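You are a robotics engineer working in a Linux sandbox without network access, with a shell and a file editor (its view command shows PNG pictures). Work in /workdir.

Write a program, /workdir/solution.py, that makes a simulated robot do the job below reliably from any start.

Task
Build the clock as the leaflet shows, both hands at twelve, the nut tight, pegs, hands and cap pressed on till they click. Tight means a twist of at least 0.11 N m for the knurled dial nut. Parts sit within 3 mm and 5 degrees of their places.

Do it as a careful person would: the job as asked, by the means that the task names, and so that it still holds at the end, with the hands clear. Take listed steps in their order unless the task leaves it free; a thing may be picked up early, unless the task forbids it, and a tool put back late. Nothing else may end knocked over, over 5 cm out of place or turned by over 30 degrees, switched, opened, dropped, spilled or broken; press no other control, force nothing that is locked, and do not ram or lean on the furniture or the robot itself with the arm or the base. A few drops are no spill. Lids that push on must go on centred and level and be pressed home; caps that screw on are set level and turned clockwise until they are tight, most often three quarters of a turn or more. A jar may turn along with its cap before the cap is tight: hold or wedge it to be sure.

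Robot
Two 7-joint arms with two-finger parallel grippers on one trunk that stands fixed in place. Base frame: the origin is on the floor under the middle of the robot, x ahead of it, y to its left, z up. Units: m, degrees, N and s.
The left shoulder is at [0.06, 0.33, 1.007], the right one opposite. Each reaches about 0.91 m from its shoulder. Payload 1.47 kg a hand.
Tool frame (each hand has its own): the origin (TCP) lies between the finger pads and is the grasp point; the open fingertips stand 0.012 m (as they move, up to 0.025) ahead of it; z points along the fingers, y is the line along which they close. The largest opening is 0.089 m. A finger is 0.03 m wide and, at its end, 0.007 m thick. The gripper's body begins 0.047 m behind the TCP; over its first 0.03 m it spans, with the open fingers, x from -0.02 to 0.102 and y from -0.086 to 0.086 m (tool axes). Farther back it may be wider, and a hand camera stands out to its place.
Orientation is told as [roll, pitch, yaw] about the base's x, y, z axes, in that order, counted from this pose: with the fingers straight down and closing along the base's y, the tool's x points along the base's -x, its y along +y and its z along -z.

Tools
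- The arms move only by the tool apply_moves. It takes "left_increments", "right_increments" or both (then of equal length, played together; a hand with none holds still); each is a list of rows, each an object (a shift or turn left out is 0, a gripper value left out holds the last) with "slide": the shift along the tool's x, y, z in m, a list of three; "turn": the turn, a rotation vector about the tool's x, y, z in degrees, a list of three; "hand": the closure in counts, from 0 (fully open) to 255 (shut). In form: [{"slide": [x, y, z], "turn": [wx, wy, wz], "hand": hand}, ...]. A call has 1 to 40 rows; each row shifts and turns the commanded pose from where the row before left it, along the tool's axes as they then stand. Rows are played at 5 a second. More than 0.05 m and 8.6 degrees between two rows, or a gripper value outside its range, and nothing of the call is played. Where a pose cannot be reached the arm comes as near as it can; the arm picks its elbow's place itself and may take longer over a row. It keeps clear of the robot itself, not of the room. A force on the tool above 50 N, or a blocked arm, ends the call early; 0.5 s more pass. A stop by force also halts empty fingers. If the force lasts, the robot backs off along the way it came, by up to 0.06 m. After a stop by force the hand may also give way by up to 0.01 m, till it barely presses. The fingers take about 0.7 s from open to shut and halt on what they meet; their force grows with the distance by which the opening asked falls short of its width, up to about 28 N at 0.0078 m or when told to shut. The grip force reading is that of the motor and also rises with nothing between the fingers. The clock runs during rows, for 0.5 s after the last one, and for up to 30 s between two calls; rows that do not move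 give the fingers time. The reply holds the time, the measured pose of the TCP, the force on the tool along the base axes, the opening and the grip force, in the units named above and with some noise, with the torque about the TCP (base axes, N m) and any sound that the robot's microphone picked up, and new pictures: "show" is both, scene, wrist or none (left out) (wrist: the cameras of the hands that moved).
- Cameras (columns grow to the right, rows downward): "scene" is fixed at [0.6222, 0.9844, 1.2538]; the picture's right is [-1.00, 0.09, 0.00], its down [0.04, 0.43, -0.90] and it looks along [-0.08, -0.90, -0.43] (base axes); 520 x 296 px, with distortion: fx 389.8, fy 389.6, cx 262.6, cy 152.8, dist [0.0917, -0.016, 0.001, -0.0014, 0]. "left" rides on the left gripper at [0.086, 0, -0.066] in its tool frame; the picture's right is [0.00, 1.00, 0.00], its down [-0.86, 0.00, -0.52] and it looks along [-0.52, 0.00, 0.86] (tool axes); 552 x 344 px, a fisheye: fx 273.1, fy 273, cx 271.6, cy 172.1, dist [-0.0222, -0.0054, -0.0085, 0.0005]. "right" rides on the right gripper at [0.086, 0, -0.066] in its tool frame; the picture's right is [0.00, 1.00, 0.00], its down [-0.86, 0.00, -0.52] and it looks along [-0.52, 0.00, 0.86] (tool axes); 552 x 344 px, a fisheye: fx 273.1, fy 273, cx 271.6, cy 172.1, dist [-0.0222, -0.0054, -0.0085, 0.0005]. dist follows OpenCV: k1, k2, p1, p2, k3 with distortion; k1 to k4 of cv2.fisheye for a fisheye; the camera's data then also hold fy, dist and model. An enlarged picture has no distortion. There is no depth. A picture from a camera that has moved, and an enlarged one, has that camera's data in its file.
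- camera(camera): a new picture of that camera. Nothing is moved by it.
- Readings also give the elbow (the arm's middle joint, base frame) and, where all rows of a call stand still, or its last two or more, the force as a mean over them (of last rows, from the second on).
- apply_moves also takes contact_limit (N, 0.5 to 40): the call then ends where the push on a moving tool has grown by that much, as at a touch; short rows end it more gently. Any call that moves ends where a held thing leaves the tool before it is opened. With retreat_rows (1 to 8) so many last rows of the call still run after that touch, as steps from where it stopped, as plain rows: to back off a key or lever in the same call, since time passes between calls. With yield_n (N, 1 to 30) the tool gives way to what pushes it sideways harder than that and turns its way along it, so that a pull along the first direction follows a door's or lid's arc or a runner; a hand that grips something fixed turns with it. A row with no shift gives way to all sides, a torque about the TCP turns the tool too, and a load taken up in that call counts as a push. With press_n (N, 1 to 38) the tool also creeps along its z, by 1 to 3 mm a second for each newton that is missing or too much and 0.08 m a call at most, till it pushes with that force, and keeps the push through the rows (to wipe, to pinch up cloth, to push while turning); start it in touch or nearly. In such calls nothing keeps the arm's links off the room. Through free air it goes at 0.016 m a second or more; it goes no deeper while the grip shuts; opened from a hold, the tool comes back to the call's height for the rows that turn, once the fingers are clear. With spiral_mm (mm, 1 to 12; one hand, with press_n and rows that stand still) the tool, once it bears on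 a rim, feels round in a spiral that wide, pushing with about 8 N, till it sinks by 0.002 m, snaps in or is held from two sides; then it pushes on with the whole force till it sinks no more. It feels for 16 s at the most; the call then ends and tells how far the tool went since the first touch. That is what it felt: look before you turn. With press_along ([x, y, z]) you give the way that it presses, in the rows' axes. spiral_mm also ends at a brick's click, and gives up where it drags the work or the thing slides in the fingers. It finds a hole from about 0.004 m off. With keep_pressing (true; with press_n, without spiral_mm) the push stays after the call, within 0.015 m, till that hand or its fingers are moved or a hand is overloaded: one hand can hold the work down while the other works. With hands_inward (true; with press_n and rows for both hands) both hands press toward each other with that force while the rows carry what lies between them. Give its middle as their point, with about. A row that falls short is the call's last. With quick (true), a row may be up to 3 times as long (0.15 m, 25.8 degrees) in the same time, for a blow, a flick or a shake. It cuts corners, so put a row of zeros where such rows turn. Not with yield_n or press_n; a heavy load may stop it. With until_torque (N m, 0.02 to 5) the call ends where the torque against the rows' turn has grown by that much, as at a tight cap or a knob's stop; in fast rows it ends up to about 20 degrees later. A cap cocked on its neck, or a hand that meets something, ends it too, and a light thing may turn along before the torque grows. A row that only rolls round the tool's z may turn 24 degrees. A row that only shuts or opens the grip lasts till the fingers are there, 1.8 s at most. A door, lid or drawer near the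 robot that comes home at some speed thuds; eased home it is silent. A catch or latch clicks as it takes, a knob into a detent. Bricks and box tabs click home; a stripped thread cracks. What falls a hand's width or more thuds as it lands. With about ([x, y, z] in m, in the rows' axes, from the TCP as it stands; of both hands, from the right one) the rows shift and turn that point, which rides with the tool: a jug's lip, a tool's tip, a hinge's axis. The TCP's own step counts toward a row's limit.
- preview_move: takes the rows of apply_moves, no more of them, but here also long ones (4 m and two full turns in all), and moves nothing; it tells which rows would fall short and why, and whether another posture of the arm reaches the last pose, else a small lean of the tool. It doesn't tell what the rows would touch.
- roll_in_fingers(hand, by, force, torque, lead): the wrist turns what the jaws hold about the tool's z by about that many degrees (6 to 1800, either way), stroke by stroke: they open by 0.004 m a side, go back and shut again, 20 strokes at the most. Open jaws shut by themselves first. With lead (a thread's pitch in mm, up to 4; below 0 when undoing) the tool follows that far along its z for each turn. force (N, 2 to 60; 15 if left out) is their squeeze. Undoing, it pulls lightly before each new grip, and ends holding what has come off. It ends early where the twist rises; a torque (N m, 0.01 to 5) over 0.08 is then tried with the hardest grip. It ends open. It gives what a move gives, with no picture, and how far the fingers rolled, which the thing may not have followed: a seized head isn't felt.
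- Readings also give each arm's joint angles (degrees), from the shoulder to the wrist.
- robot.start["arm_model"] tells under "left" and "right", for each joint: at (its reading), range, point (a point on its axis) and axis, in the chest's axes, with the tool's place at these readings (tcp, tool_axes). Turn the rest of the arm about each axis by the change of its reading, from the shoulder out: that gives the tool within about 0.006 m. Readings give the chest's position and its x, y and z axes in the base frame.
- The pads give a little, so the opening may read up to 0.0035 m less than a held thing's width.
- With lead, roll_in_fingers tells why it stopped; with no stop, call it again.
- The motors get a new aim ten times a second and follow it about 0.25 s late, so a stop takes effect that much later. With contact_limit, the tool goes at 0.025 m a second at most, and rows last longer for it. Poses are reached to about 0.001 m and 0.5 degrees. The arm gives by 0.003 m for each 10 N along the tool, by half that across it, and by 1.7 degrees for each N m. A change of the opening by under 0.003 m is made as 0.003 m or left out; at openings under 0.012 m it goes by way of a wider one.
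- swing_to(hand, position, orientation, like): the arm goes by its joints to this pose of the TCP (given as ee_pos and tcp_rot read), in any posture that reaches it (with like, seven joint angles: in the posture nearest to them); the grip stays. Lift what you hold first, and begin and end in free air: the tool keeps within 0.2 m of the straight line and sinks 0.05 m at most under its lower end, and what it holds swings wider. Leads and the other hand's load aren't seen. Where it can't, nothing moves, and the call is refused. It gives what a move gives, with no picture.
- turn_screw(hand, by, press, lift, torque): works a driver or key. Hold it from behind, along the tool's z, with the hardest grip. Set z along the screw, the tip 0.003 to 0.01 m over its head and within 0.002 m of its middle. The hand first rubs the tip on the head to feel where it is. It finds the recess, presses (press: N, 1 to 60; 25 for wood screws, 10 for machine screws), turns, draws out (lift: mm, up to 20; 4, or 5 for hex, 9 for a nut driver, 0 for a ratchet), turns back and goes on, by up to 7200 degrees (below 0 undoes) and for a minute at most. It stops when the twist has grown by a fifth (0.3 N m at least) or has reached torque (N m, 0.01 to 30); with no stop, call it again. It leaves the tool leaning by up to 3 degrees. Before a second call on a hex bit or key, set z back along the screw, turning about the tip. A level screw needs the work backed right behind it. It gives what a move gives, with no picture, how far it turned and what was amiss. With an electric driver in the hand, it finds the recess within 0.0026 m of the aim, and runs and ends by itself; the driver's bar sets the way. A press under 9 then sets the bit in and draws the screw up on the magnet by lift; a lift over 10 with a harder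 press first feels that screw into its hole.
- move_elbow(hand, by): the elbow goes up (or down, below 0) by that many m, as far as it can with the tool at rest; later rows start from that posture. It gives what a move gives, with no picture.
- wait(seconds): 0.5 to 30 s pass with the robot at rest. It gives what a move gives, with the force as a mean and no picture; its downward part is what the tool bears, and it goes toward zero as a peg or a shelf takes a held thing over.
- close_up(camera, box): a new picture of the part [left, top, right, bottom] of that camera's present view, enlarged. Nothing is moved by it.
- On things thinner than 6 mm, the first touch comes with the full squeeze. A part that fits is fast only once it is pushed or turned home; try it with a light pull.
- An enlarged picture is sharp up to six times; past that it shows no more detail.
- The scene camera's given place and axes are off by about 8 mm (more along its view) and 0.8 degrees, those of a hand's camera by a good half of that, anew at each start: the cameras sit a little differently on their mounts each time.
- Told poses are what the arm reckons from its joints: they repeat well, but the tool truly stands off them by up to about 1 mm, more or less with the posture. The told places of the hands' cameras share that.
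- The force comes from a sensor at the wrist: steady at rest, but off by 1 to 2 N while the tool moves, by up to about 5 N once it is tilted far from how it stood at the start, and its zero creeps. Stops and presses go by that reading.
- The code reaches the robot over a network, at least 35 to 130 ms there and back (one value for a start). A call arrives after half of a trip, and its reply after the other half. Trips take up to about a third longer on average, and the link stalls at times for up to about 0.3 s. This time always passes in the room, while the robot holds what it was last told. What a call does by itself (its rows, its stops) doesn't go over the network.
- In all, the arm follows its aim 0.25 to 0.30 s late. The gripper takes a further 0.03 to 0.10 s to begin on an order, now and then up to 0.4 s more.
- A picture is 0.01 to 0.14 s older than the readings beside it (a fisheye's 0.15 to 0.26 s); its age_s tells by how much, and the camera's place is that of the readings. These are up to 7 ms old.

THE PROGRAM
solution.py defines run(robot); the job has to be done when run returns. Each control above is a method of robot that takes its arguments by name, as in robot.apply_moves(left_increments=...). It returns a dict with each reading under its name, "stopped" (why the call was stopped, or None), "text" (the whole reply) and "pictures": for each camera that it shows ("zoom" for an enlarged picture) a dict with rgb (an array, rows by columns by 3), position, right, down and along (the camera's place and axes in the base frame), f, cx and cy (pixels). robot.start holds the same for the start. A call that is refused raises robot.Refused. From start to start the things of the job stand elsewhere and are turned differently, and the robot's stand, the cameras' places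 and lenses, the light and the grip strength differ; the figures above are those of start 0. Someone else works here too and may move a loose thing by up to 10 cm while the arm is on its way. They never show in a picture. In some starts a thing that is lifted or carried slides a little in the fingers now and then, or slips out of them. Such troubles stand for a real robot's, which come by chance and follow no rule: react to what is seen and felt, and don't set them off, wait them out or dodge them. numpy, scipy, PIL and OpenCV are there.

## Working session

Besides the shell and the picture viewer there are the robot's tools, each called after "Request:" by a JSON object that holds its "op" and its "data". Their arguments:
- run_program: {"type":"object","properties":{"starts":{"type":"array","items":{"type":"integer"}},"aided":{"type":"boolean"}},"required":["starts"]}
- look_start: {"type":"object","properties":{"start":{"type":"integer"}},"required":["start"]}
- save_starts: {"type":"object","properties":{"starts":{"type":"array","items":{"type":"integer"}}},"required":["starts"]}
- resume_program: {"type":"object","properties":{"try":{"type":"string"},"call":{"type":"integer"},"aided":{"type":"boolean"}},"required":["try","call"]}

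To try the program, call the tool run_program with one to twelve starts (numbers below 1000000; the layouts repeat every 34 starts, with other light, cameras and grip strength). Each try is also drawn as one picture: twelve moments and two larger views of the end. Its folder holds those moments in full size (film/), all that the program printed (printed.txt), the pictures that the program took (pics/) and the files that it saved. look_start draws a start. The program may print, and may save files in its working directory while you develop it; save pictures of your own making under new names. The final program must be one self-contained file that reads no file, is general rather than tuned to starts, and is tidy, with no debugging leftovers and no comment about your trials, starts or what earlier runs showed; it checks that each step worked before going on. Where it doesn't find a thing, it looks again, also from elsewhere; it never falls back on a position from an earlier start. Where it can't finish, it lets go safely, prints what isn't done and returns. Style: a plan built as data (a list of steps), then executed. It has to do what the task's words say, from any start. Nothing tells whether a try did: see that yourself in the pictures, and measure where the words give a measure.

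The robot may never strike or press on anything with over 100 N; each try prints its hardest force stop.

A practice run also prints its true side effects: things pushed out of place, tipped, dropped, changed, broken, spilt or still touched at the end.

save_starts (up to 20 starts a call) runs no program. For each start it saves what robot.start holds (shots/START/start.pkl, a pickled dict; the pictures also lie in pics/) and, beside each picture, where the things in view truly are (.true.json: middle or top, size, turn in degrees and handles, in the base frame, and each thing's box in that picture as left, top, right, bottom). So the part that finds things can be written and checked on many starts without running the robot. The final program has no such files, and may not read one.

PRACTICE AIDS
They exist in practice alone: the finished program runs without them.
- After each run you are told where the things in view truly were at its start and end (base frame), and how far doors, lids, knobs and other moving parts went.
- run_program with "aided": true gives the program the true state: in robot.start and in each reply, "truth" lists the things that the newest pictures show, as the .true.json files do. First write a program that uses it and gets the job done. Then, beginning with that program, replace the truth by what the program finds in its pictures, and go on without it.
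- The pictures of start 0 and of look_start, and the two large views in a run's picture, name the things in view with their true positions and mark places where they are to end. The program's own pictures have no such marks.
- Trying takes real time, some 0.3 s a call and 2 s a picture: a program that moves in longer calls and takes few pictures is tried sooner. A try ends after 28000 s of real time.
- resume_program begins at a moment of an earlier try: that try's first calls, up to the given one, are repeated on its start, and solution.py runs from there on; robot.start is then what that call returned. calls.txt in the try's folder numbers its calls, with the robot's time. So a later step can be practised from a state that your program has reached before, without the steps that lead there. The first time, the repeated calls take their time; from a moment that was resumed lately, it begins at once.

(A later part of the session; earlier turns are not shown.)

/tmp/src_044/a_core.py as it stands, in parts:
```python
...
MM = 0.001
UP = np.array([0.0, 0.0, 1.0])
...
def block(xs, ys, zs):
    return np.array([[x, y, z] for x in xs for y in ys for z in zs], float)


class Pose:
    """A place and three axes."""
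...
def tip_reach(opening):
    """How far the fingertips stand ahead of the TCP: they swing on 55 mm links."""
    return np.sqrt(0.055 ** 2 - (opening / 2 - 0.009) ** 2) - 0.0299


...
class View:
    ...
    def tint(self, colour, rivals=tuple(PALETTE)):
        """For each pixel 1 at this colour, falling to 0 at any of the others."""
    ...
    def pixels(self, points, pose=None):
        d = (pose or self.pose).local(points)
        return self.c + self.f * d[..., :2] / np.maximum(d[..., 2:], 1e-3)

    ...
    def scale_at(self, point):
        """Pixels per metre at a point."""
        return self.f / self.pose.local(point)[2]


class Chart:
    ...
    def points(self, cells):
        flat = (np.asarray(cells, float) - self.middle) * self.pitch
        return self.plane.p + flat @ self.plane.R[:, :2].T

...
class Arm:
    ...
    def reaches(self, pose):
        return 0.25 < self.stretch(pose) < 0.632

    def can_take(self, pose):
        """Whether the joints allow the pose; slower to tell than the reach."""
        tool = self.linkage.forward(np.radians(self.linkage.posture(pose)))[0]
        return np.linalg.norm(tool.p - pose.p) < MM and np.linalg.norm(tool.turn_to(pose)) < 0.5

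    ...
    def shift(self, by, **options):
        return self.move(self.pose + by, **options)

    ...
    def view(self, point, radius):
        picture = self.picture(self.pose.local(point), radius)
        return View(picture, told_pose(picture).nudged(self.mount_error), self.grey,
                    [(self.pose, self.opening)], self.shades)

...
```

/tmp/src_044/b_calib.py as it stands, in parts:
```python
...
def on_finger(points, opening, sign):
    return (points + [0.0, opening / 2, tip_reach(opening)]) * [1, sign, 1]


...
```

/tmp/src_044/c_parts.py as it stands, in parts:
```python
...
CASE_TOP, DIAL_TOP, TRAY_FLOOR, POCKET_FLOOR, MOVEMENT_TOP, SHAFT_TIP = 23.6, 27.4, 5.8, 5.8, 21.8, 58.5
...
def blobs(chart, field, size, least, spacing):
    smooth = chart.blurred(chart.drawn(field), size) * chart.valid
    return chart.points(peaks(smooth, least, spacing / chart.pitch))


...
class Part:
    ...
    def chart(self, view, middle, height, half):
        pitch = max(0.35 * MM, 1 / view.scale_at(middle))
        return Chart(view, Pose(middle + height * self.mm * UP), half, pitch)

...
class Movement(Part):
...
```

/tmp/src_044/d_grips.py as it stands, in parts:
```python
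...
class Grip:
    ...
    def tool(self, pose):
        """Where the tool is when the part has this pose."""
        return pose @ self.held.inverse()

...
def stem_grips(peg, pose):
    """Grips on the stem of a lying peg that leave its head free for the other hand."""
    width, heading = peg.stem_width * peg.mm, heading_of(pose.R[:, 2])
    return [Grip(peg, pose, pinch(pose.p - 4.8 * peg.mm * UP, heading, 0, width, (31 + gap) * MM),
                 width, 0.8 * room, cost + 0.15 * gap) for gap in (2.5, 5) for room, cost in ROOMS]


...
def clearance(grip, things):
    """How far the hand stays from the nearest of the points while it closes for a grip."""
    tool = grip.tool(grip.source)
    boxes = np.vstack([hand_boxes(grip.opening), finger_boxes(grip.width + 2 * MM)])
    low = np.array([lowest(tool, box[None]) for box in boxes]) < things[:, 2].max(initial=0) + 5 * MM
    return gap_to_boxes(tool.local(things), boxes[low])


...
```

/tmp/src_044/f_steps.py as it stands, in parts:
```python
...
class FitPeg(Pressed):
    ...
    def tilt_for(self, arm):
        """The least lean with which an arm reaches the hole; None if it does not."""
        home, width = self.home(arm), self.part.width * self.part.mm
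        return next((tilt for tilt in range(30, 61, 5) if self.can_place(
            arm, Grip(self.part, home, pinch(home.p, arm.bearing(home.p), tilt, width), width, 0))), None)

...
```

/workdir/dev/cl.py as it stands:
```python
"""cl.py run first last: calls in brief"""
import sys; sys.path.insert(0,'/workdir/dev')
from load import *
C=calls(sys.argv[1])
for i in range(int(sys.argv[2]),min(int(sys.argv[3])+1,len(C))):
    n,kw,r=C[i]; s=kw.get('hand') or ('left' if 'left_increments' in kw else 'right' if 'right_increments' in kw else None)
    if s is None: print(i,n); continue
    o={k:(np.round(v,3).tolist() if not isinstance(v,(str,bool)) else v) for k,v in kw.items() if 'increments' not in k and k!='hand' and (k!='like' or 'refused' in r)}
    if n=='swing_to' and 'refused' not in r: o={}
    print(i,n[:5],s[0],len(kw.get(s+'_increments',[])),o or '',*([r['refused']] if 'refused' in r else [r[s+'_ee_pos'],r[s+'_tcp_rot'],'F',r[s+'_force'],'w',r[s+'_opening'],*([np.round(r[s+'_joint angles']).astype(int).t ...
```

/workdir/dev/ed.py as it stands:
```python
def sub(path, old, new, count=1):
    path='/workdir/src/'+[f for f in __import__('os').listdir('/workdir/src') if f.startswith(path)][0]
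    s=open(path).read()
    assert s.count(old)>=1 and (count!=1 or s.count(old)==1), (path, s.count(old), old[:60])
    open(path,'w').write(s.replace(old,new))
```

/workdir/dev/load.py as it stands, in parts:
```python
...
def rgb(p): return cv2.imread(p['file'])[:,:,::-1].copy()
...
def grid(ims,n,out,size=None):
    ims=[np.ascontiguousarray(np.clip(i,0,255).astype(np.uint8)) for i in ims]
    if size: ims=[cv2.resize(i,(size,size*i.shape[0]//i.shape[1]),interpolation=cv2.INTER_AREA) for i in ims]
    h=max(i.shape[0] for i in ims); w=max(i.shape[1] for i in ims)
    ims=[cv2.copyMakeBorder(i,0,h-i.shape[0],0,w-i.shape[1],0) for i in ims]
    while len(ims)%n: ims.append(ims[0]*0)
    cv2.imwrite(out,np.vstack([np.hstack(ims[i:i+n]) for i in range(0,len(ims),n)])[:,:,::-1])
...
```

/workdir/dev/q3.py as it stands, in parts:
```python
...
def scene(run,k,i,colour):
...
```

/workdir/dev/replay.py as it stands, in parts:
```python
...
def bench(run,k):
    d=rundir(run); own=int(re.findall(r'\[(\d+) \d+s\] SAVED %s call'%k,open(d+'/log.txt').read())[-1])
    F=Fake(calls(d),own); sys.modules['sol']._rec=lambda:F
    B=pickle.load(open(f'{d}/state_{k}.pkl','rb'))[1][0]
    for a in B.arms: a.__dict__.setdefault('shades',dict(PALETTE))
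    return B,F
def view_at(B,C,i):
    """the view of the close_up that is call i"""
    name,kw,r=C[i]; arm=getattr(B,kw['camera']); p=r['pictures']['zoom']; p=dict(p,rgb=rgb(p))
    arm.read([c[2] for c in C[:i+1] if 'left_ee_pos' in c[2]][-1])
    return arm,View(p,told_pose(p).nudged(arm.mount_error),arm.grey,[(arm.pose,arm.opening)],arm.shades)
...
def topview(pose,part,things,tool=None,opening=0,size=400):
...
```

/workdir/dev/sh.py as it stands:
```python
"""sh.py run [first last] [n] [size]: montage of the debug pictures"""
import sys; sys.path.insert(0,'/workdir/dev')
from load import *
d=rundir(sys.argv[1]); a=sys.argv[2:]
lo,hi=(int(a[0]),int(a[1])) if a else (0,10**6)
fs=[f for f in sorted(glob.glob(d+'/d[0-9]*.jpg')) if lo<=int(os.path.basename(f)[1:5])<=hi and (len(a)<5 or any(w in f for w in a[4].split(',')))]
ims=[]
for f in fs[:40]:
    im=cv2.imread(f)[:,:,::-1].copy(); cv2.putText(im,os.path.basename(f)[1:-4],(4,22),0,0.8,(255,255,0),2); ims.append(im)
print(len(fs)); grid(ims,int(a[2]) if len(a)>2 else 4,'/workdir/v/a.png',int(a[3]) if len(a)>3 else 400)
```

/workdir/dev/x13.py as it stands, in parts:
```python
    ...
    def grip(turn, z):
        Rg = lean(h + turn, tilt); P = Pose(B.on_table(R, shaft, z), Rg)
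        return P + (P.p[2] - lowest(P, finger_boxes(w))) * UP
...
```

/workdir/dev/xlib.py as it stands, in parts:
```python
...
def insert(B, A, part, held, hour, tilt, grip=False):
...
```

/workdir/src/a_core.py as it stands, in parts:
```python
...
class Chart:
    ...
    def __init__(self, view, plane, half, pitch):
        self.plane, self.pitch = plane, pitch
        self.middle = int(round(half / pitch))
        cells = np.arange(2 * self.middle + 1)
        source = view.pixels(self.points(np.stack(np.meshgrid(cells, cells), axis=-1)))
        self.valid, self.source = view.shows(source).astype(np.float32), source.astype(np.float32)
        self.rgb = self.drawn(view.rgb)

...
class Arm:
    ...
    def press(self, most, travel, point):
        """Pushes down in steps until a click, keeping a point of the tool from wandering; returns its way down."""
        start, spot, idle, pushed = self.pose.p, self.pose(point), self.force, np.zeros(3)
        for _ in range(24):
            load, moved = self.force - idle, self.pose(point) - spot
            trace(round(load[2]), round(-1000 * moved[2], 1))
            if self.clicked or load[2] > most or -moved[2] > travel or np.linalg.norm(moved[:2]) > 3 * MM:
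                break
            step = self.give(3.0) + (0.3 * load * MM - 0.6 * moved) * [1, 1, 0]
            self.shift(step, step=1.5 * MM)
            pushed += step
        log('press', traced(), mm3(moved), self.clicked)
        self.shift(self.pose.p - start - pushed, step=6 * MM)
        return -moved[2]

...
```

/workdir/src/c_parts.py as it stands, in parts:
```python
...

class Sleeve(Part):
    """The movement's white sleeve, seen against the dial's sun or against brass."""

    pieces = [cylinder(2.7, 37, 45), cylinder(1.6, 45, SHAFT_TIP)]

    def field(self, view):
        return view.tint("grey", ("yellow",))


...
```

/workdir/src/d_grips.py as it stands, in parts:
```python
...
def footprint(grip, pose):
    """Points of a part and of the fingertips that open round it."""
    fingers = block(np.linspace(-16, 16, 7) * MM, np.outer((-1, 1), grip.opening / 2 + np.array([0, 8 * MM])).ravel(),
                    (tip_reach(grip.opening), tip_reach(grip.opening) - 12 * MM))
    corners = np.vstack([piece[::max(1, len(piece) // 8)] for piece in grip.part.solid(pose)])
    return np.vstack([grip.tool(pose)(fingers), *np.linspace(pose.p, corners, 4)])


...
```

```bash
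cd /workdir && python dev/cl.py 044_start2 240 250 | cut -c1-170; python dev/cl.py 044_start6 333 342 | cut -c1-170; cat dev/replay.py; cat dev/q3.py; cat dev/load.py; python dev/sh.py 044_start2 776 860 4 420 over,close,inspect
```

```text
240 apply r 4  [0.6938, 0.1563, 0.8089] [-0.1, 27.7, -142.8] F [0.8, 0.2, 12.9] w 0.0132 
241 apply r 4  [0.6937, 0.1562, 0.8086] [0.0, 27.9, -142.8] F [1.3, 0.4, 14.5] w 0.0132 
242 apply r 4  [0.694, 0.1564, 0.8079] [0.0, 28.0, -142.8] F [0.6, -0.7, 17.1] w 0.0132 
243 apply r 4  [0.6933, 0.156, 0.8077] [-0.1, 28.4, -142.8] F [1.6, 0.7, 18.8] w 0.0132 
244 apply r 4  [0.6944, 0.156, 0.8072] [-0.1, 28.6, -142.8] F [2.1, 0.9, 20.3] w 0.0132 
245 apply r 4  [0.6945, 0.1559, 0.807] [-0.1, 28.7, -142.8] F [2.4, 0.8, 22.1] w 0.0132 
246 apply r 4  [0.6946, 0.1558, 0.8068] [0.0, 29.0, -142.8] F [2.8, 0.7, 24.5] w 0.0132 
247 apply r 4  [0.6927, 0.1559, 0.8076] [0.1, 29.0, -142.7] F [-3.6, -2.7, 3.2] w 0.0132 stopped in row 4 (right hand): the arm was blocked
248 apply l 2  [0.4602, 0.4803, 1.0067] [-0.1, 24.9, 180.0] F [-0.2, 0.0, 0.1] w 0.0439 
249 apply r 2  [0.6928, 0.156, 0.8076] [0.1, 29.0, -142.7] F [-3.5, -2.7, 3.4] w 0.0132 
250 apply r 2  [0.6928, 0.156, 0.8077] [0.1, 29.0, -142.7] F [0.3, 0.0, -0.6] w 0.0201 
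333 apply l 4  [0.7288, -0.1144, 0.8031] [0.0, 31.4, 146.7] F [0.9, 0.1, 14.9] w 0.0132 
334 apply l 4  [0.7287, -0.1144, 0.8027] [0.0, 31.7, 146.7] F [1.2, 0.1, 17.2] w 0.0132 
335 apply l 4  [0.7288, -0.1146, 0.8022] [0.0, 31.8, 146.6] F [-0.1, -0.2, 19.5] w 0.0132 
336 apply l 4  [0.7286, -0.1148, 0.8018] [0.0, 32.1, 146.6] F [0.3, -0.4, 21.3] w 0.0132 
337 apply l 4  [0.7287, -0.115, 0.8014] [0.1, 32.3, 146.6] F [0.7, -1.4, 22.9] w 0.0132 
338 apply l 4  [0.7285, -0.1151, 0.8012] [0.0, 32.5, 146.6] F [1.0, -1.5, 25.3] w 0.0132 
339 apply l 4  [0.7278, -0.1144, 0.8018] [0.0, 32.4, 146.6] F [-2.9, 3.6, 4.7] w 0.0132 stopped in row 4 (left hand): the arm was blocked;
340 apply l 2  [0.7278, -0.1144, 0.8018] [-0.1, 32.5, 146.6] F [-3.0, 4.0, 5.3] w 0.0132 
341 apply l 2  [0.7278, -0.1144, 0.8018] [-0.1, 32.5, 146.6] F [-0.2, 0.3, 0.4] w 0.0205 
342 apply r 2  [0.4599, -0.4802, 1.0072] [0.1, 25.1, -179.8] F [0.1, 0.1, 0.3] w 0.014 
"""replay recorded replies from a saved state"""
import sys,re; sys.path.insert(0,'/workdir/dev')
from load import *
g=program(); globals().update({k:v for k,v in g.items() if k!='__name__'})
np.set_printoptions(precision=2,suppress=True,linewidth=190)
mm3=lambda v: np.round(np.asarray(v)*1000,1).tolist()
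pstr=lambda pose:(mm3(pose.p), np.round(Rotation.from_matrix(pose.R).as_rotvec(degrees=True), 1).tolist())
g.update(trace=lambda *a:None,traced=lambda:"",log=lambda *a:None,show=lambda *a:None,keep=lambda *a,**k:None,mm3=mm3,pstr=pstr)
class End(Exception): pass
class Fake:
    class Refused(Exception): pass
    def __init__(s,C,i): s.C=C; s.i=i; s.start=C[0][2]
    def __getattr__(s,name):
        if name.startswith('__'): raise AttributeError(name)
        def call(**kw):
            s.i+=1
            if s.i>=len(s.C) or s.C[s.i][0]!=name: raise End(s.i)
            r=dict(s.C[s.i][2]); r['pictures']={c:dict(p,rgb=rgb(p)) for c,p in r['pictures'].items() if c=='zoom'}
            return r
        return call
def bench(run,k):
    d=rundir(run); own=int(re.findall(r'\[(\d+) \d+s\] SAVED %s call'%k,open(d+'/log.txt').read())[-1])
    F=Fake(calls(d),own); sys.modules['sol']._rec=lambda:F
    B=pickle.load(open(f'{d}/state_{k}.pkl','rb'))[1][0]
    for a in B.arms: a.__dict__.setdefault('shades',dict(PALETTE))
    return B,F
def view_at(B,C,i):
    """the view of the close_up that is call i"""
    name,kw,r=C[i]; arm=getattr(B,kw['camera']); p=r['pictures']['zoom']; p=dict(p,rgb=rgb(p))
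    arm.read([c[2] for c in C[:i+1] if 'left_ee_pos' in c[2]][-1])
    return arm,View(p,told_pose(p).nudged(arm.mount_error),arm.grey,[(arm.pose,arm.opening)],arm.shades)
JET=cv2.applyColorMap(np.arange(256,dtype=np.uint8)[None],cv2.COLORMAP_JET)[0,:,::-1].tolist()
def topview(pose,part,things,tool=None,opening=0,size=400):
    im=np.zeros((size,size,3),np.uint8); px=lambda P:np.round(size/2-(P-pose.p)[...,[1,0]]*size/0.08).astype(np.int32)
    z0=np.vstack(part.solid(pose))[:,2].min()
    for P in things[np.argsort(things[:,2])]:
        h=(P[2]-z0)*1000; c=JET[int(np.clip(h*9,0,255))]
        cv2.rectangle(im,px(P)-3,px(P)+3,c,-1)
    for s in part.solid(pose): cv2.polylines(im,[cv2.convexHull(px(s))],True,(255,255,255),1)
    if tool is not None:
        for b in finger_boxes(opening)[[0,3]]: cv2.polylines(im,[cv2.convexHull(px(tool(block(*b.T))))],True,(255,0,255),1)
    return im
"""q3.py run state callOfLastInspectView colour: surroundings and grips"""
import sys; sys.path.insert(0,'/workdir/dev')
from replay import *
def scene(run,k,i,colour):
    B,F=bench(run,k); C=F.C
    idx=[j for j in range(i+1) if C[j][0]=='close_up'][-3:]
    views=[]
    for j in idx: arm,v=view_at(B,C,j); views.append(v)
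    line=[l for l in open(rundir(run)+'/log.txt') if l.startswith('[%d '%i) and 'inspect' in l][0]
    spot=np.array(eval(re.search(r'\((\[.*?\])',line).group(1)))/1000
    part=Peg(B.mm,colour)
    pose,q=part.sightings(views,B.on_table(arm,spot),0.025,part.rests,3)[0]
    return B,arm,part,pose,views,surroundings(views,part,pose,arm.clock.p[2])
if __name__=='__main__':
    ims=[]
    for run,k,i,c in (('043_start16',14,949,'teal'),('043_start16',14,979,'teal'),('043_start13',7,404,'orange'),('043_start13',7,436,'orange')):
        B,arm,part,pose,views,things=scene(run,k,i,c)
        G=stem_grips(part,pose)
        print([ (round(clearance(g,things)*1000,1),arm.reaches(g.tool(pose)),arm.can_take(g.tool(pose))) for g in G])
        g=G[1]; ims.append(topview(pose,part,things,g.tool(pose),g.opening))
    grid(ims,4,'/workdir/v/a.png',400)
import pickle,glob,cv2,numpy as np,os
def stream(f):
    out=[]
    if not os.path.exists(f): return out
    with open(f,'rb') as h:
        while True:
            try: out.append(pickle.load(h))
            except EOFError: return out
def rundir(k): return glob.glob(f'/workdir/runs/{k}*')[0] if not os.path.isdir(str(k)) else k
def calls(k):
    d=rundir(k); C=stream(d+'/calls.pkl'); files=sorted(glob.glob(d+'/pics/*.png'),key=lambda f:int(os.path.basename(f).split('_')[0]))
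    z=[f for f in files if 'zoom' in f]; i=0
    for name,kw,r in C:
        for c,p in r['pictures'].items():
            if c=='zoom': p['file']=z[i] if i<len(z) else None; i+=1
    return C
def rgb(p): return cv2.imread(p['file'])[:,:,::-1].copy()
def program():
    import sys,types
    g={'__name__':'sol'}
    for f in sorted(glob.glob('/workdir/src/*.py')): exec(compile(open(f).read(),f,'exec'),g)
    m=types.ModuleType('sol'); m.__dict__.update(g); sys.modules['sol']=m; m._rec=lambda:None
    return g
def kept(k):
    C=calls(k); out=stream(rundir(k)+'/keep.pkl')
    for e in out:
        p=C[e['n']][2].get('pictures',{}).get('zoom') if e['n']<len(C) else None
        e['pic']=p
        e['reading']=[c[2] for c in C[:e['n']+1] if 'time' in c[2]][-1]
    return out
def grid(ims,n,out,size=None):
    ims=[np.ascontiguousarray(np.clip(i,0,255).astype(np.uint8)) for i in ims]
    if size: ims=[cv2.resize(i,(size,size*i.shape[0]//i.shape[1]),interpolation=cv2.INTER_AREA) for i in ims]
    h=max(i.shape[0] for i in ims); w=max(i.shape[1] for i in ims)
    ims=[cv2.copyMakeBorder(i,0,h-i.shape[0],0,w-i.shape[1],0) for i in ims]
    while len(ims)%n: ims.append(ims[0]*0)
    cv2.imwrite(out,np.vstack([np.hstack(ims[i:i+n]) for i in range(0,len(ims),n)])[:,:,::-1])
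class Data:
    """views of a survey run"""
    def __init__(s,run,g):
        s.g=g; s.K=kept(run); s.cal=[e for e in s.K if e['tag']=='calib'][0]['out']; s.grey={}
        for side in('left','right'):
            e=[e for e in s.K if e['tag']=='case' and e['side']==side][0]
            s.grey[side]=1; v=s.view(e); ring=s.cal[side][0]
            px=v.pixels(ring[:3]+g['circle'](0.088,-0.024)); px=px[v.shows(px)].astype(int)
            m=np.median(v.rgb[px[:,1],px[:,0]],axis=0); s.grey[side]=m/m.mean()
        s.ring=s.cal['right'][0]; s.k=s.ring[3]/0.06
    def table(s,side): return s.cal[side][0][2]-0.0236*s.k
    def view(s,e):
        g=s.g; p=dict(e['pic']); p['rgb']=rgb(p); side=e['side']; r=e['reading']
        R=g['Rotation'].from_euler('xyz',r[side+'_tcp_rot'],degrees=True).as_matrix()@g['FINGERS_DOWN']
        return g['View'](p,g['told_pose'](p).nudged(s.cal[side][1]),s.grey[side],[(g['Pose'](r[side+'_ee_pos'],R),r[side+'_opening'])])
    def of(s,tag,name='',side=None): return [e for e in s.K if e['tag']==tag and name in e.get('thing',{}).get('name','') and side in(None,e['side'])]
def draw(g,view,groups,zoom=1,crop=None):
    im=cv2.resize(np.clip(view.rgb,0,255).astype(np.uint8),None,fx=zoom,fy=zoom,interpolation=cv2.INTER_CUBIC); allp=[]
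    for pieces in groups:
        ends,sh,n=g['outline'](view,pieces,3.0)
        px=(view.pixels(g['between'](pieces,ends,sh))+0.5)*zoom-0.5; allp.append((view.pixels(np.vstack(pieces))+0.5)*zoom)
        for p in px:
            x,y=np.round(p).astype(int)
            if 0<=x<im.shape[1] and 0<=y<im.shape[0]: im[y,x]=(255,255,255); im[y,max(x-1,0)]=(0,0,0)
    if crop:
        c=(np.vstack(allp).min(0)+np.vstack(allp).max(0))/2; im=cv2.getRectSubPix(im,(crop,crop),tuple(np.round(c)))
    return im
def survey(d,g):
    D=pickle.load(open(d+'/data.pkl','rb'))
    def view(e):
        p=dict(e['pic']); p['rgb']=cv2.imdecode(p['rgb'],1); v=g['View'](p,e['pose'],e['grey'],e['hands']); v.spot=e['spot']; return v
    D['view']=view; return D
7
```

View /workdir/v/a.png

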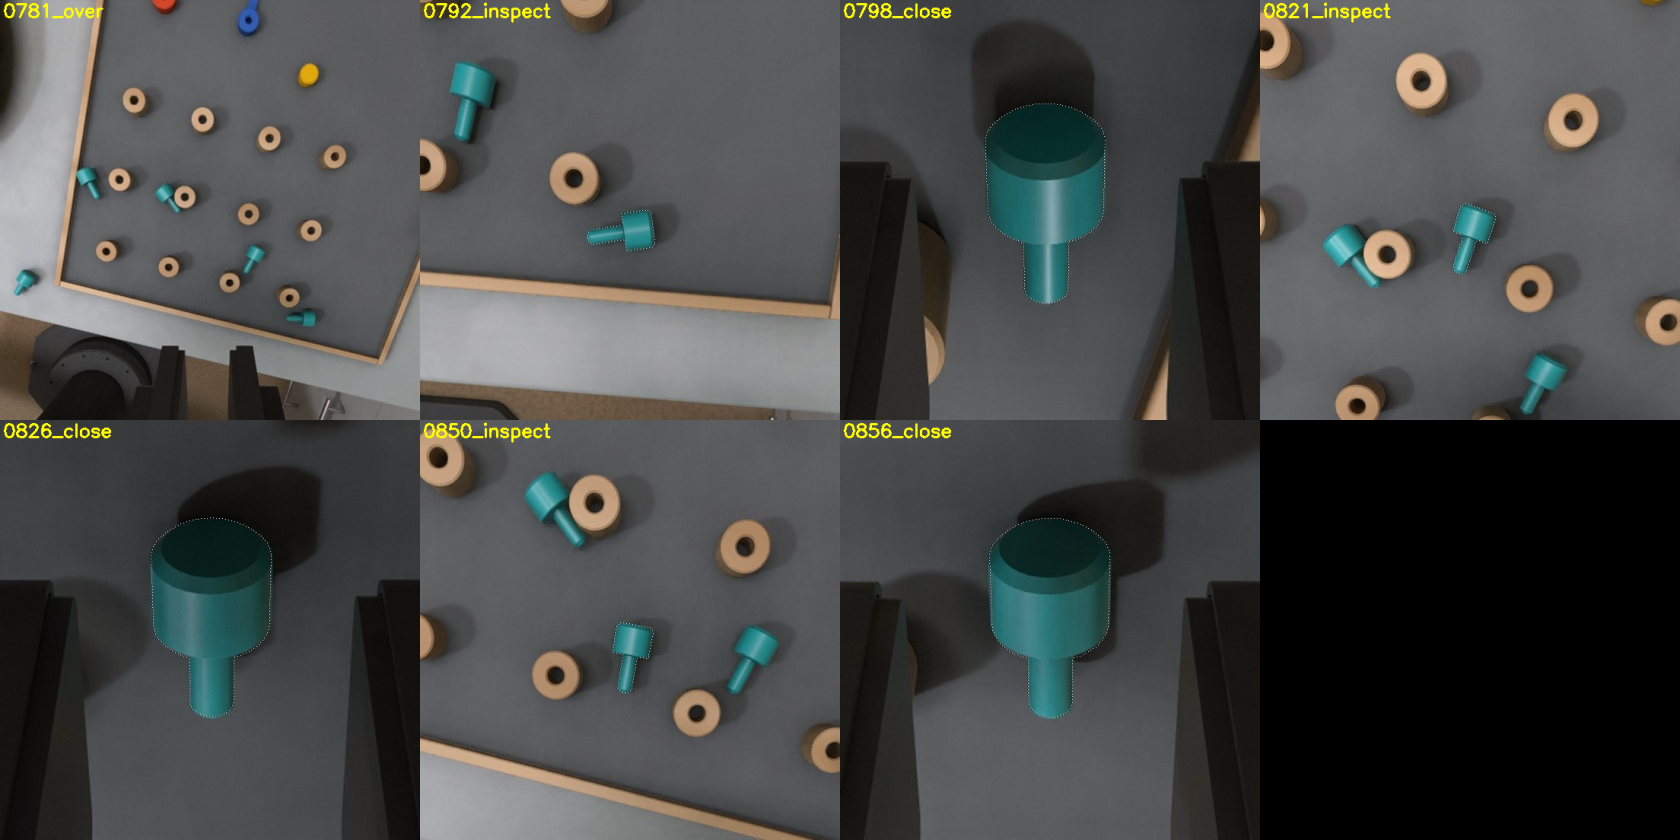

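```bash
cd /workdir && cat > dev/q11.py <<'E'
import sys; sys.path.insert(0,'/workdir/dev')
from q3 import *
ims=[]
for run,k,i,c in (('044_start2',13,821,'teal'),('044_start2',13,850,'teal'),('044_start13',6,284,'orange'),('044_start13',7,413,'orange'),('044_start18',6,244,'orange'),('044_start18',6,274,'orange'),('044_start18',15,893,'teal')):
    B,arm,part,pose,views,things=scene(run,k,i,c)
    G=stem_grips(part,pose)
    print([ (round(clearance(g,things)*1000,1),arm.reaches(g.tool(pose)),arm.can_take(g.tool(pose))) for g in G], FitPeg(B,c,5).tilt_for(B.left))
    g=G[1]; ims.append(topview(pose,part,things,g.tool(pose),g.opening))
grid(ims,4,'/workdir/v/a.png',400)
E
python dev/q11.py
```

```text
[(np.float64(-1.4), np.True_, np.True_), (np.float64(-0.9), np.True_, np.True_), (np.float64(-1.4), np.True_, np.True_), (np.float64(-0.9), np.True_, np.True_)] 30
[(np.float64(-2.5), np.True_, np.True_), (np.float64(-1.2), np.True_, np.True_), (np.float64(-2.3), np.True_, np.True_), (np.float64(-0.7), np.True_, np.True_)] 30
[(np.float64(-6.3), np.True_, np.True_), (np.float64(-5.0), np.True_, np.True_), (np.float64(-5.8), np.True_, np.True_), (np.float64(-5.0), np.True_, np.True_)] 30
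[(np.float64(-2.6), np.True_, np.True_), (np.float64(-1.1), np.True_, np.True_), (np.float64(-2.0), np.True_, np.True_), (np.float64(-1.1), np.True_, np.True_)] 30
[(np.float64(-3.9), np.True_, np.False_), (np.float64(-3.2), np.True_, np.False_), (np.float64(-4.4), np.True_, np.False_), (np.float64(-4.2), np.True_, np.False_)] 30
[(np.float64(-2.8), np.True_, np.True_), (np.float64(-1.2), np.True_, np.True_), (np.float64(-3.3), np.True_, np.True_), (np.float64(-1.8), np.True_, np.True_)] 30
[(np.float64(-3.4), np.True_, np.True_), (np.float64(-3.5), np.True_, np.True_), (np.float64(-3.4), np.True_, np.True_), (np.float64(-3.5), np.True_, np.True_)] 30
```

View /workdir/v/a.png

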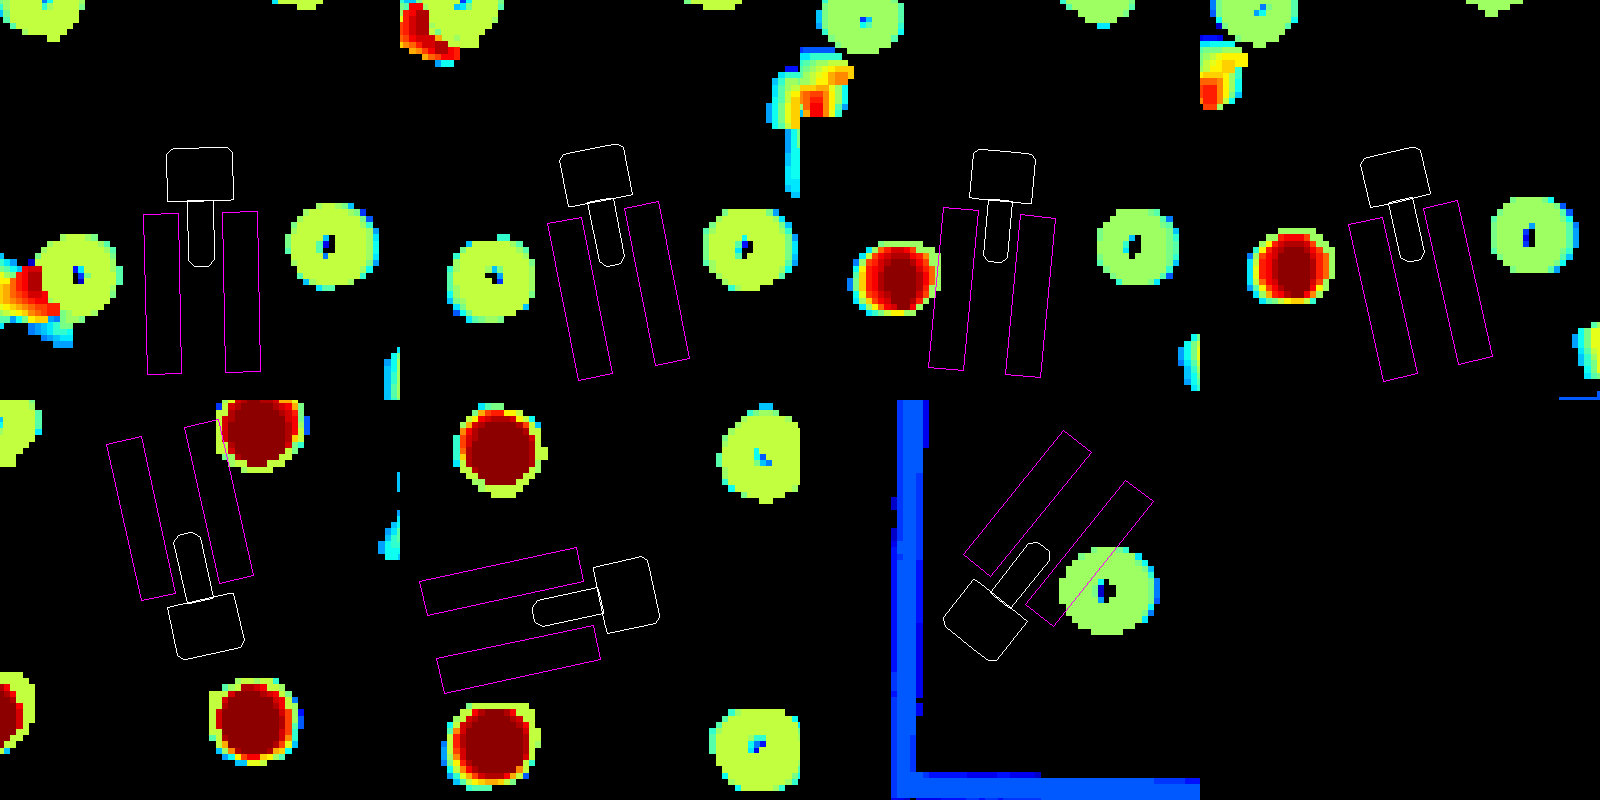

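```bash
cd /workdir && python dev/sh.py 044_start15 60 125 4 420; sed -n 8,30p runs/044_start15/log.txt | cut -c1-150
```

```text
8
[57 68s]   spot orange peg [656.5, -229.4, 738.3] 0.56 15.6
[57 68s]   spot orange peg [604.0, -295.9, 744.0] 0.43 16.4
[57 68s]   spot orange peg [626.1, -341.0, 738.3] 0.44 10.6
[57 68s]   spot teal peg [569.7, -425.6, 744.0] 1.0 31.6
[57 68s]   spot teal peg [615.8, -384.5, 744.0] 0.96 32.6
[57 68s]   spot teal peg [598.6, -225.2, 744.0] 0.94 31.9
[57 68s]   spot teal peg [559.0, -339.8, 744.0] 1.0 29.7
[57 68s]   spot teal peg [679.4, -299.9, 751.8] 1.0 22.3
[57 68s]   spot teal peg [677.9, -346.4, 751.8] 1.0 21.1
[57 68s]   spot teal peg [628.2, -298.1, 751.8] 1.0 18.1
[57 68s]   spot teal peg [550.1, -345.0, 738.3] 0.5 15.4
[60 71s]   spot orange peg [597.0, -296.8, 738.3] 0.87 26.2
[60 71s]   spot orange peg [604.0, -304.8, 751.8] 0.8 18.4
[60 71s]   spot orange peg [677.4, -387.2, 744.0] 0.5 15.8
[60 71s]   spot orange peg [625.3, -337.6, 744.0] 0.55 13.9
[60 71s]   spot teal peg [569.6, -425.4, 744.0] 0.98 30.5
[60 71s]   spot teal peg [559.0, -339.6, 744.0] 1.0 27.5
[60 71s]   spot teal peg [679.2, -299.8, 751.8] 1.0 25.3
[60 71s]   spot teal peg [679.3, -341.9, 747.4] 1.0 24.4
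[60 71s]   spot teal peg [615.1, -383.3, 738.3] 0.85 28.5
[60 71s]   spot teal peg [628.0, -295.3, 746.2] 1.0 22.4
[60 71s]   spot teal peg [683.4, -287.8, 738.3] 0.53 22.4
[60 71s] shades {'orange': [[0.30000001192092896, 0.38999998569488525], [0.36000001430511475, 0.4300000071525574], [0.3400000035762787, 0.400000005960
```

View /workdir/v/a.png

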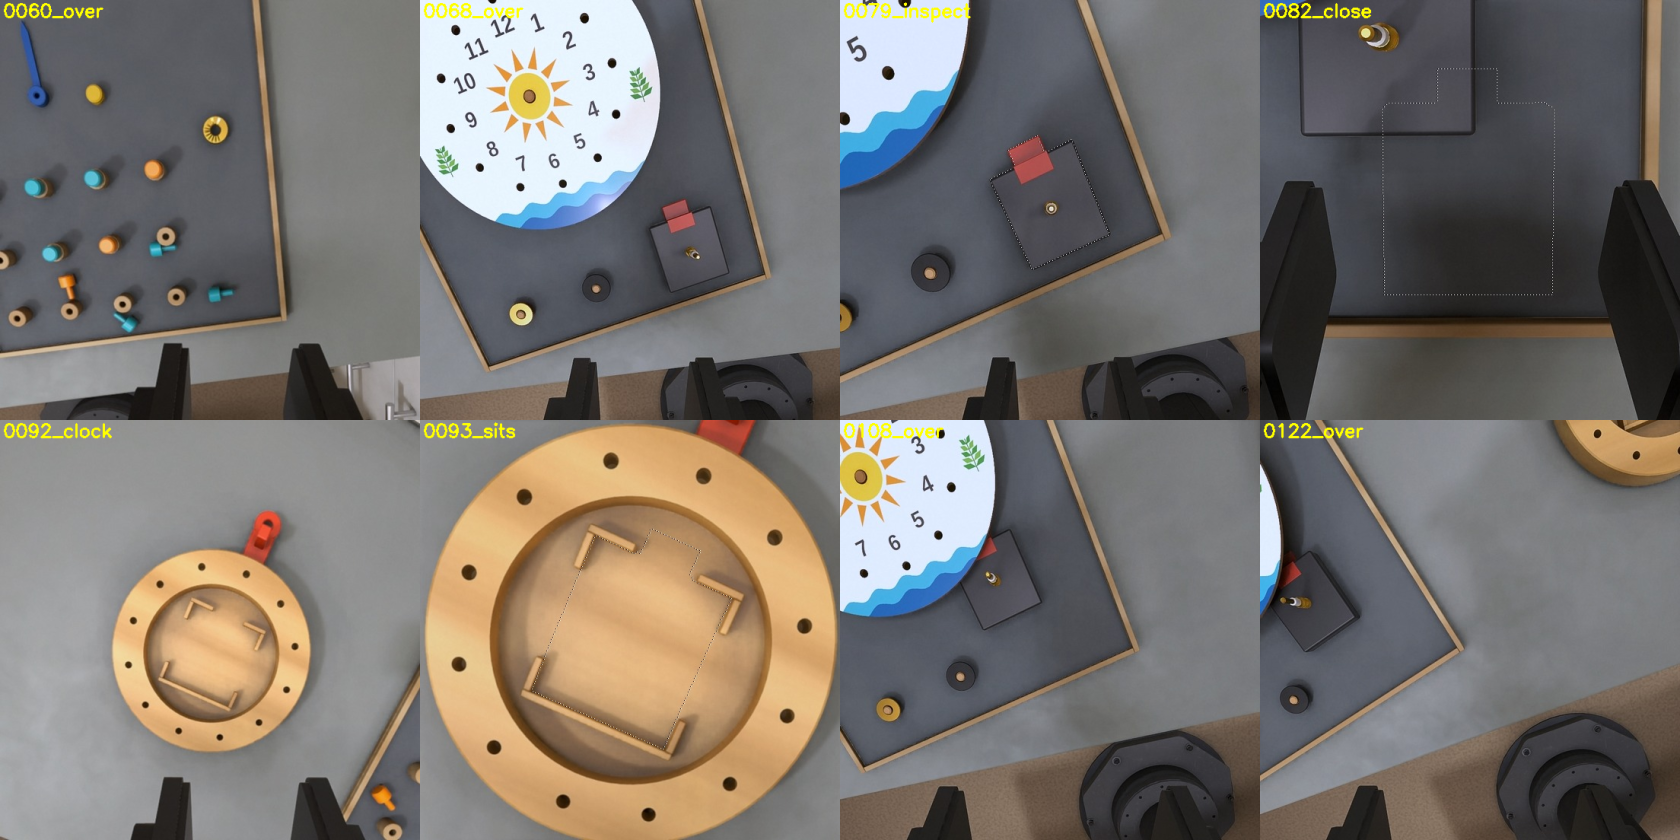

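```bash
cd /workdir && grep -h "TROUBLE" runs/04[0-4]_start*/log.txt | sed 's/.*TROUBLE //' | cut -c1-70 | sort | uniq -c | sort -rn | head -30; grep "has moved\|not where" runs/0[2-4]*/log.txt | sed 's#runs/##; s#/log.txt##' | cut -c1-110; grep -h " clock " runs/04[2-4]*/log.txt | python -c "
import sys,re
for l in sys.stdin:
    m=re.search(r'clock \w+ (\[.*?\])',l)
    if m and max(map(abs,eval(m.group(1))))>6: print(l.strip())"
```

```text
     37 the left arm falls short
     18 no rubber washer is found
      7 the orange peg is not in the fingers
      7 no orange peg is found
      6 the part does not sit in its place
      5 the teal peg does not come to lie so that it can be taken
      5 the movement has moved
      5 stopped in row 4 (right hand): the held thing left the tool; the comma
      5 no teal peg is found
      5 no movement is found
      4 the brass washer does not go into place
      4 something is in the way of the teal peg
      3 the teal peg is not in the fingers
      3 the rubber washer is not in the fingers
      3 the orange peg has moved
      3 the movement is not in the fingers
      2 the teal peg cannot be gripped
      2 the left arm finds no way
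      2 stopped in row 4 (left hand): the held thing left the tool; the comman
      2 stopped in row 24 (left hand): the held thing left the tool; the comma
      2 stopped (right hand): the held thing left the tool; the commanded pose
      2 something is in the way of the orange peg
      2 it found no way there; nothing moved
      1 the orange peg has not clicked
      1 the case is not where it was
      1 stopped in row 4 (right hand): the arm was blocked; the commanded pose
      1 stopped in row 4 (left hand): the arm was blocked; the commanded pose 
      1 stopped in row 25 (left hand): the held thing left the tool; the comma
      1 stopped in row 1 (right hand): the held thing left the tool; the comma
      1 a place cannot be looked at
042_start8:[300 389s] TROUBLE the orange peg has moved
042_start9:[76 86s] TROUBLE the movement has moved
043_start14:[90 112s] TROUBLE the case is not where it was
043_start16:[82 98s] TROUBLE the movement has moved
043_start2:[404 497s] TROUBLE the movement has moved
043_start6:[295 398s] TROUBLE the orange peg has moved
043_start8:[445 595s] TROUBLE the orange peg has moved
044_start15:[82 100s] TROUBLE the movement has moved
044_start16:[116 143s] TROUBLE the movement has moved
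```

```bash
cd /workdir && cat dev/ed.py && cat > /tmp/e1.py <<'E'
import sys; sys.path.insert(0,'/workdir/dev')
from ed import sub
# press retreat
sub('a','''        self.shift(self.pose.p - start - pushed, step=6 * MM)
        return -moved[2]''','''        with suppress(Trouble):                        # a part that sits fast may hold the hand back
            self.shift(self.pose.p - start - pushed, step=6 * MM)
        return -moved[2]''')
sub('a','''        cells = np.arange(2 * self.middle + 1)
        source = view.pixels(self.points(np.stack(np.meshgrid(cells, cells), axis=-1)))
''','''        cells = np.arange(2 * self.middle + 1)
        self.grid = self.points(np.stack(np.meshgrid(cells, cells), axis=-1))
        source = view.pixels(self.grid)
''')
# shaft
sub('c','''class Sleeve(Part):''','''class Shaft(Part):
    """The movement, told by its shaft alone."""

    name, side, pieces, width, height, plain = "movement", "left", Movement.shaft, 3.2, 52.5, 16.0
    rests = (TRAY_FLOOR,)

    def field(self, view):
        return view.light

    def guesses(self, view, floor, half):
        spots = blobs(self.chart(view, floor, 25, half), view.warmth - cv2.medianBlur(view.warmth, 5), 2 * MM, 0.1, 0.01)
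        return [Pose(spot - 25 * self.mm * UP) for spot in spots]


class Sleeve(Part):''')
sub('d','''    fingers = block(np.linspace(-16, 16, 7) * MM, np.outer((-1, 1), grip.opening / 2 + np.array([0, 8 * MM])).ravel(),
                    (tip_reach(grip.opening), tip_reach(grip.opening) - 12 * MM))
''','''    finger = MM * np.vstack([block(np.linspace(-16, 16, 5), (0, 8), (0, -12)), block((-9, 0, 9), (13,), (-12,))])
    fingers = np.vstack([on_finger(finger, grip.opening, sign) for sign in (-1, 1)])
''')
E
python /tmp/e1.py; cat > dev/q12.py <<'E'
"""shaft detection on overviews"""
import sys; sys.path.insert(0,'/workdir/dev')
from replay import *
ims=[]
for run,k,ii in (('044_start15',3,(68,108,122)),('044_start16',3,(68,)),('044_start4',3,(68,)),('044_start2',3,(68,)),('044_start19',3,(68,)),('044_start10',3,(68,))):
    B,F=bench(run,k); C=F.C
    if len(ii)==1: ii=[j for j in range(F.i+1,len(C)) if C[j][0]=='close_up'][:1]
    for i in ii:
        arm,v=view_at(B,C,i); print(run,i,v.rgb.shape,v.scale_at(np.r_[v.pose.p[:2],0.76]))
        w=np.clip((v.warmth-np.median(v.warmth))*300+80,0,255)
        ims+= [v.rgb, np.dstack([v.tint('yellow',('grey',))*255,v.tint('yellow')*255,w*0])]
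grid(ims,4,'/workdir/v/a.png',450)
E
python dev/q12.py
```

```text
def sub(path, old, new, count=1):
    path='/workdir/src/'+[f for f in __import__('os').listdir('/workdir/src') if f.startswith(path)][0]
    s=open(path).read()
    assert s.count(old)>=1 and (count!=1 or s.count(old)==1), (path, s.count(old), old[:60])
    open(path,'w').write(s.replace(old,new))
044_start15 68 (552, 552, 3) 1730.5119263388203
044_start15 108 (552, 552, 3) 1734.2210351659523
044_start15 122 (552, 552, 3) 1736.0047155324628
044_start16 68 (552, 552, 3) 1629.6748662052755
044_start4 68 (552, 552, 3) 1623.9713638487833
044_start2 68 (552, 552, 3) 1655.486517966834
044_start19 69 (552, 552, 3) 1671.7376932780296
044_start10 68 (552, 552, 3) 1684.524191066367
```

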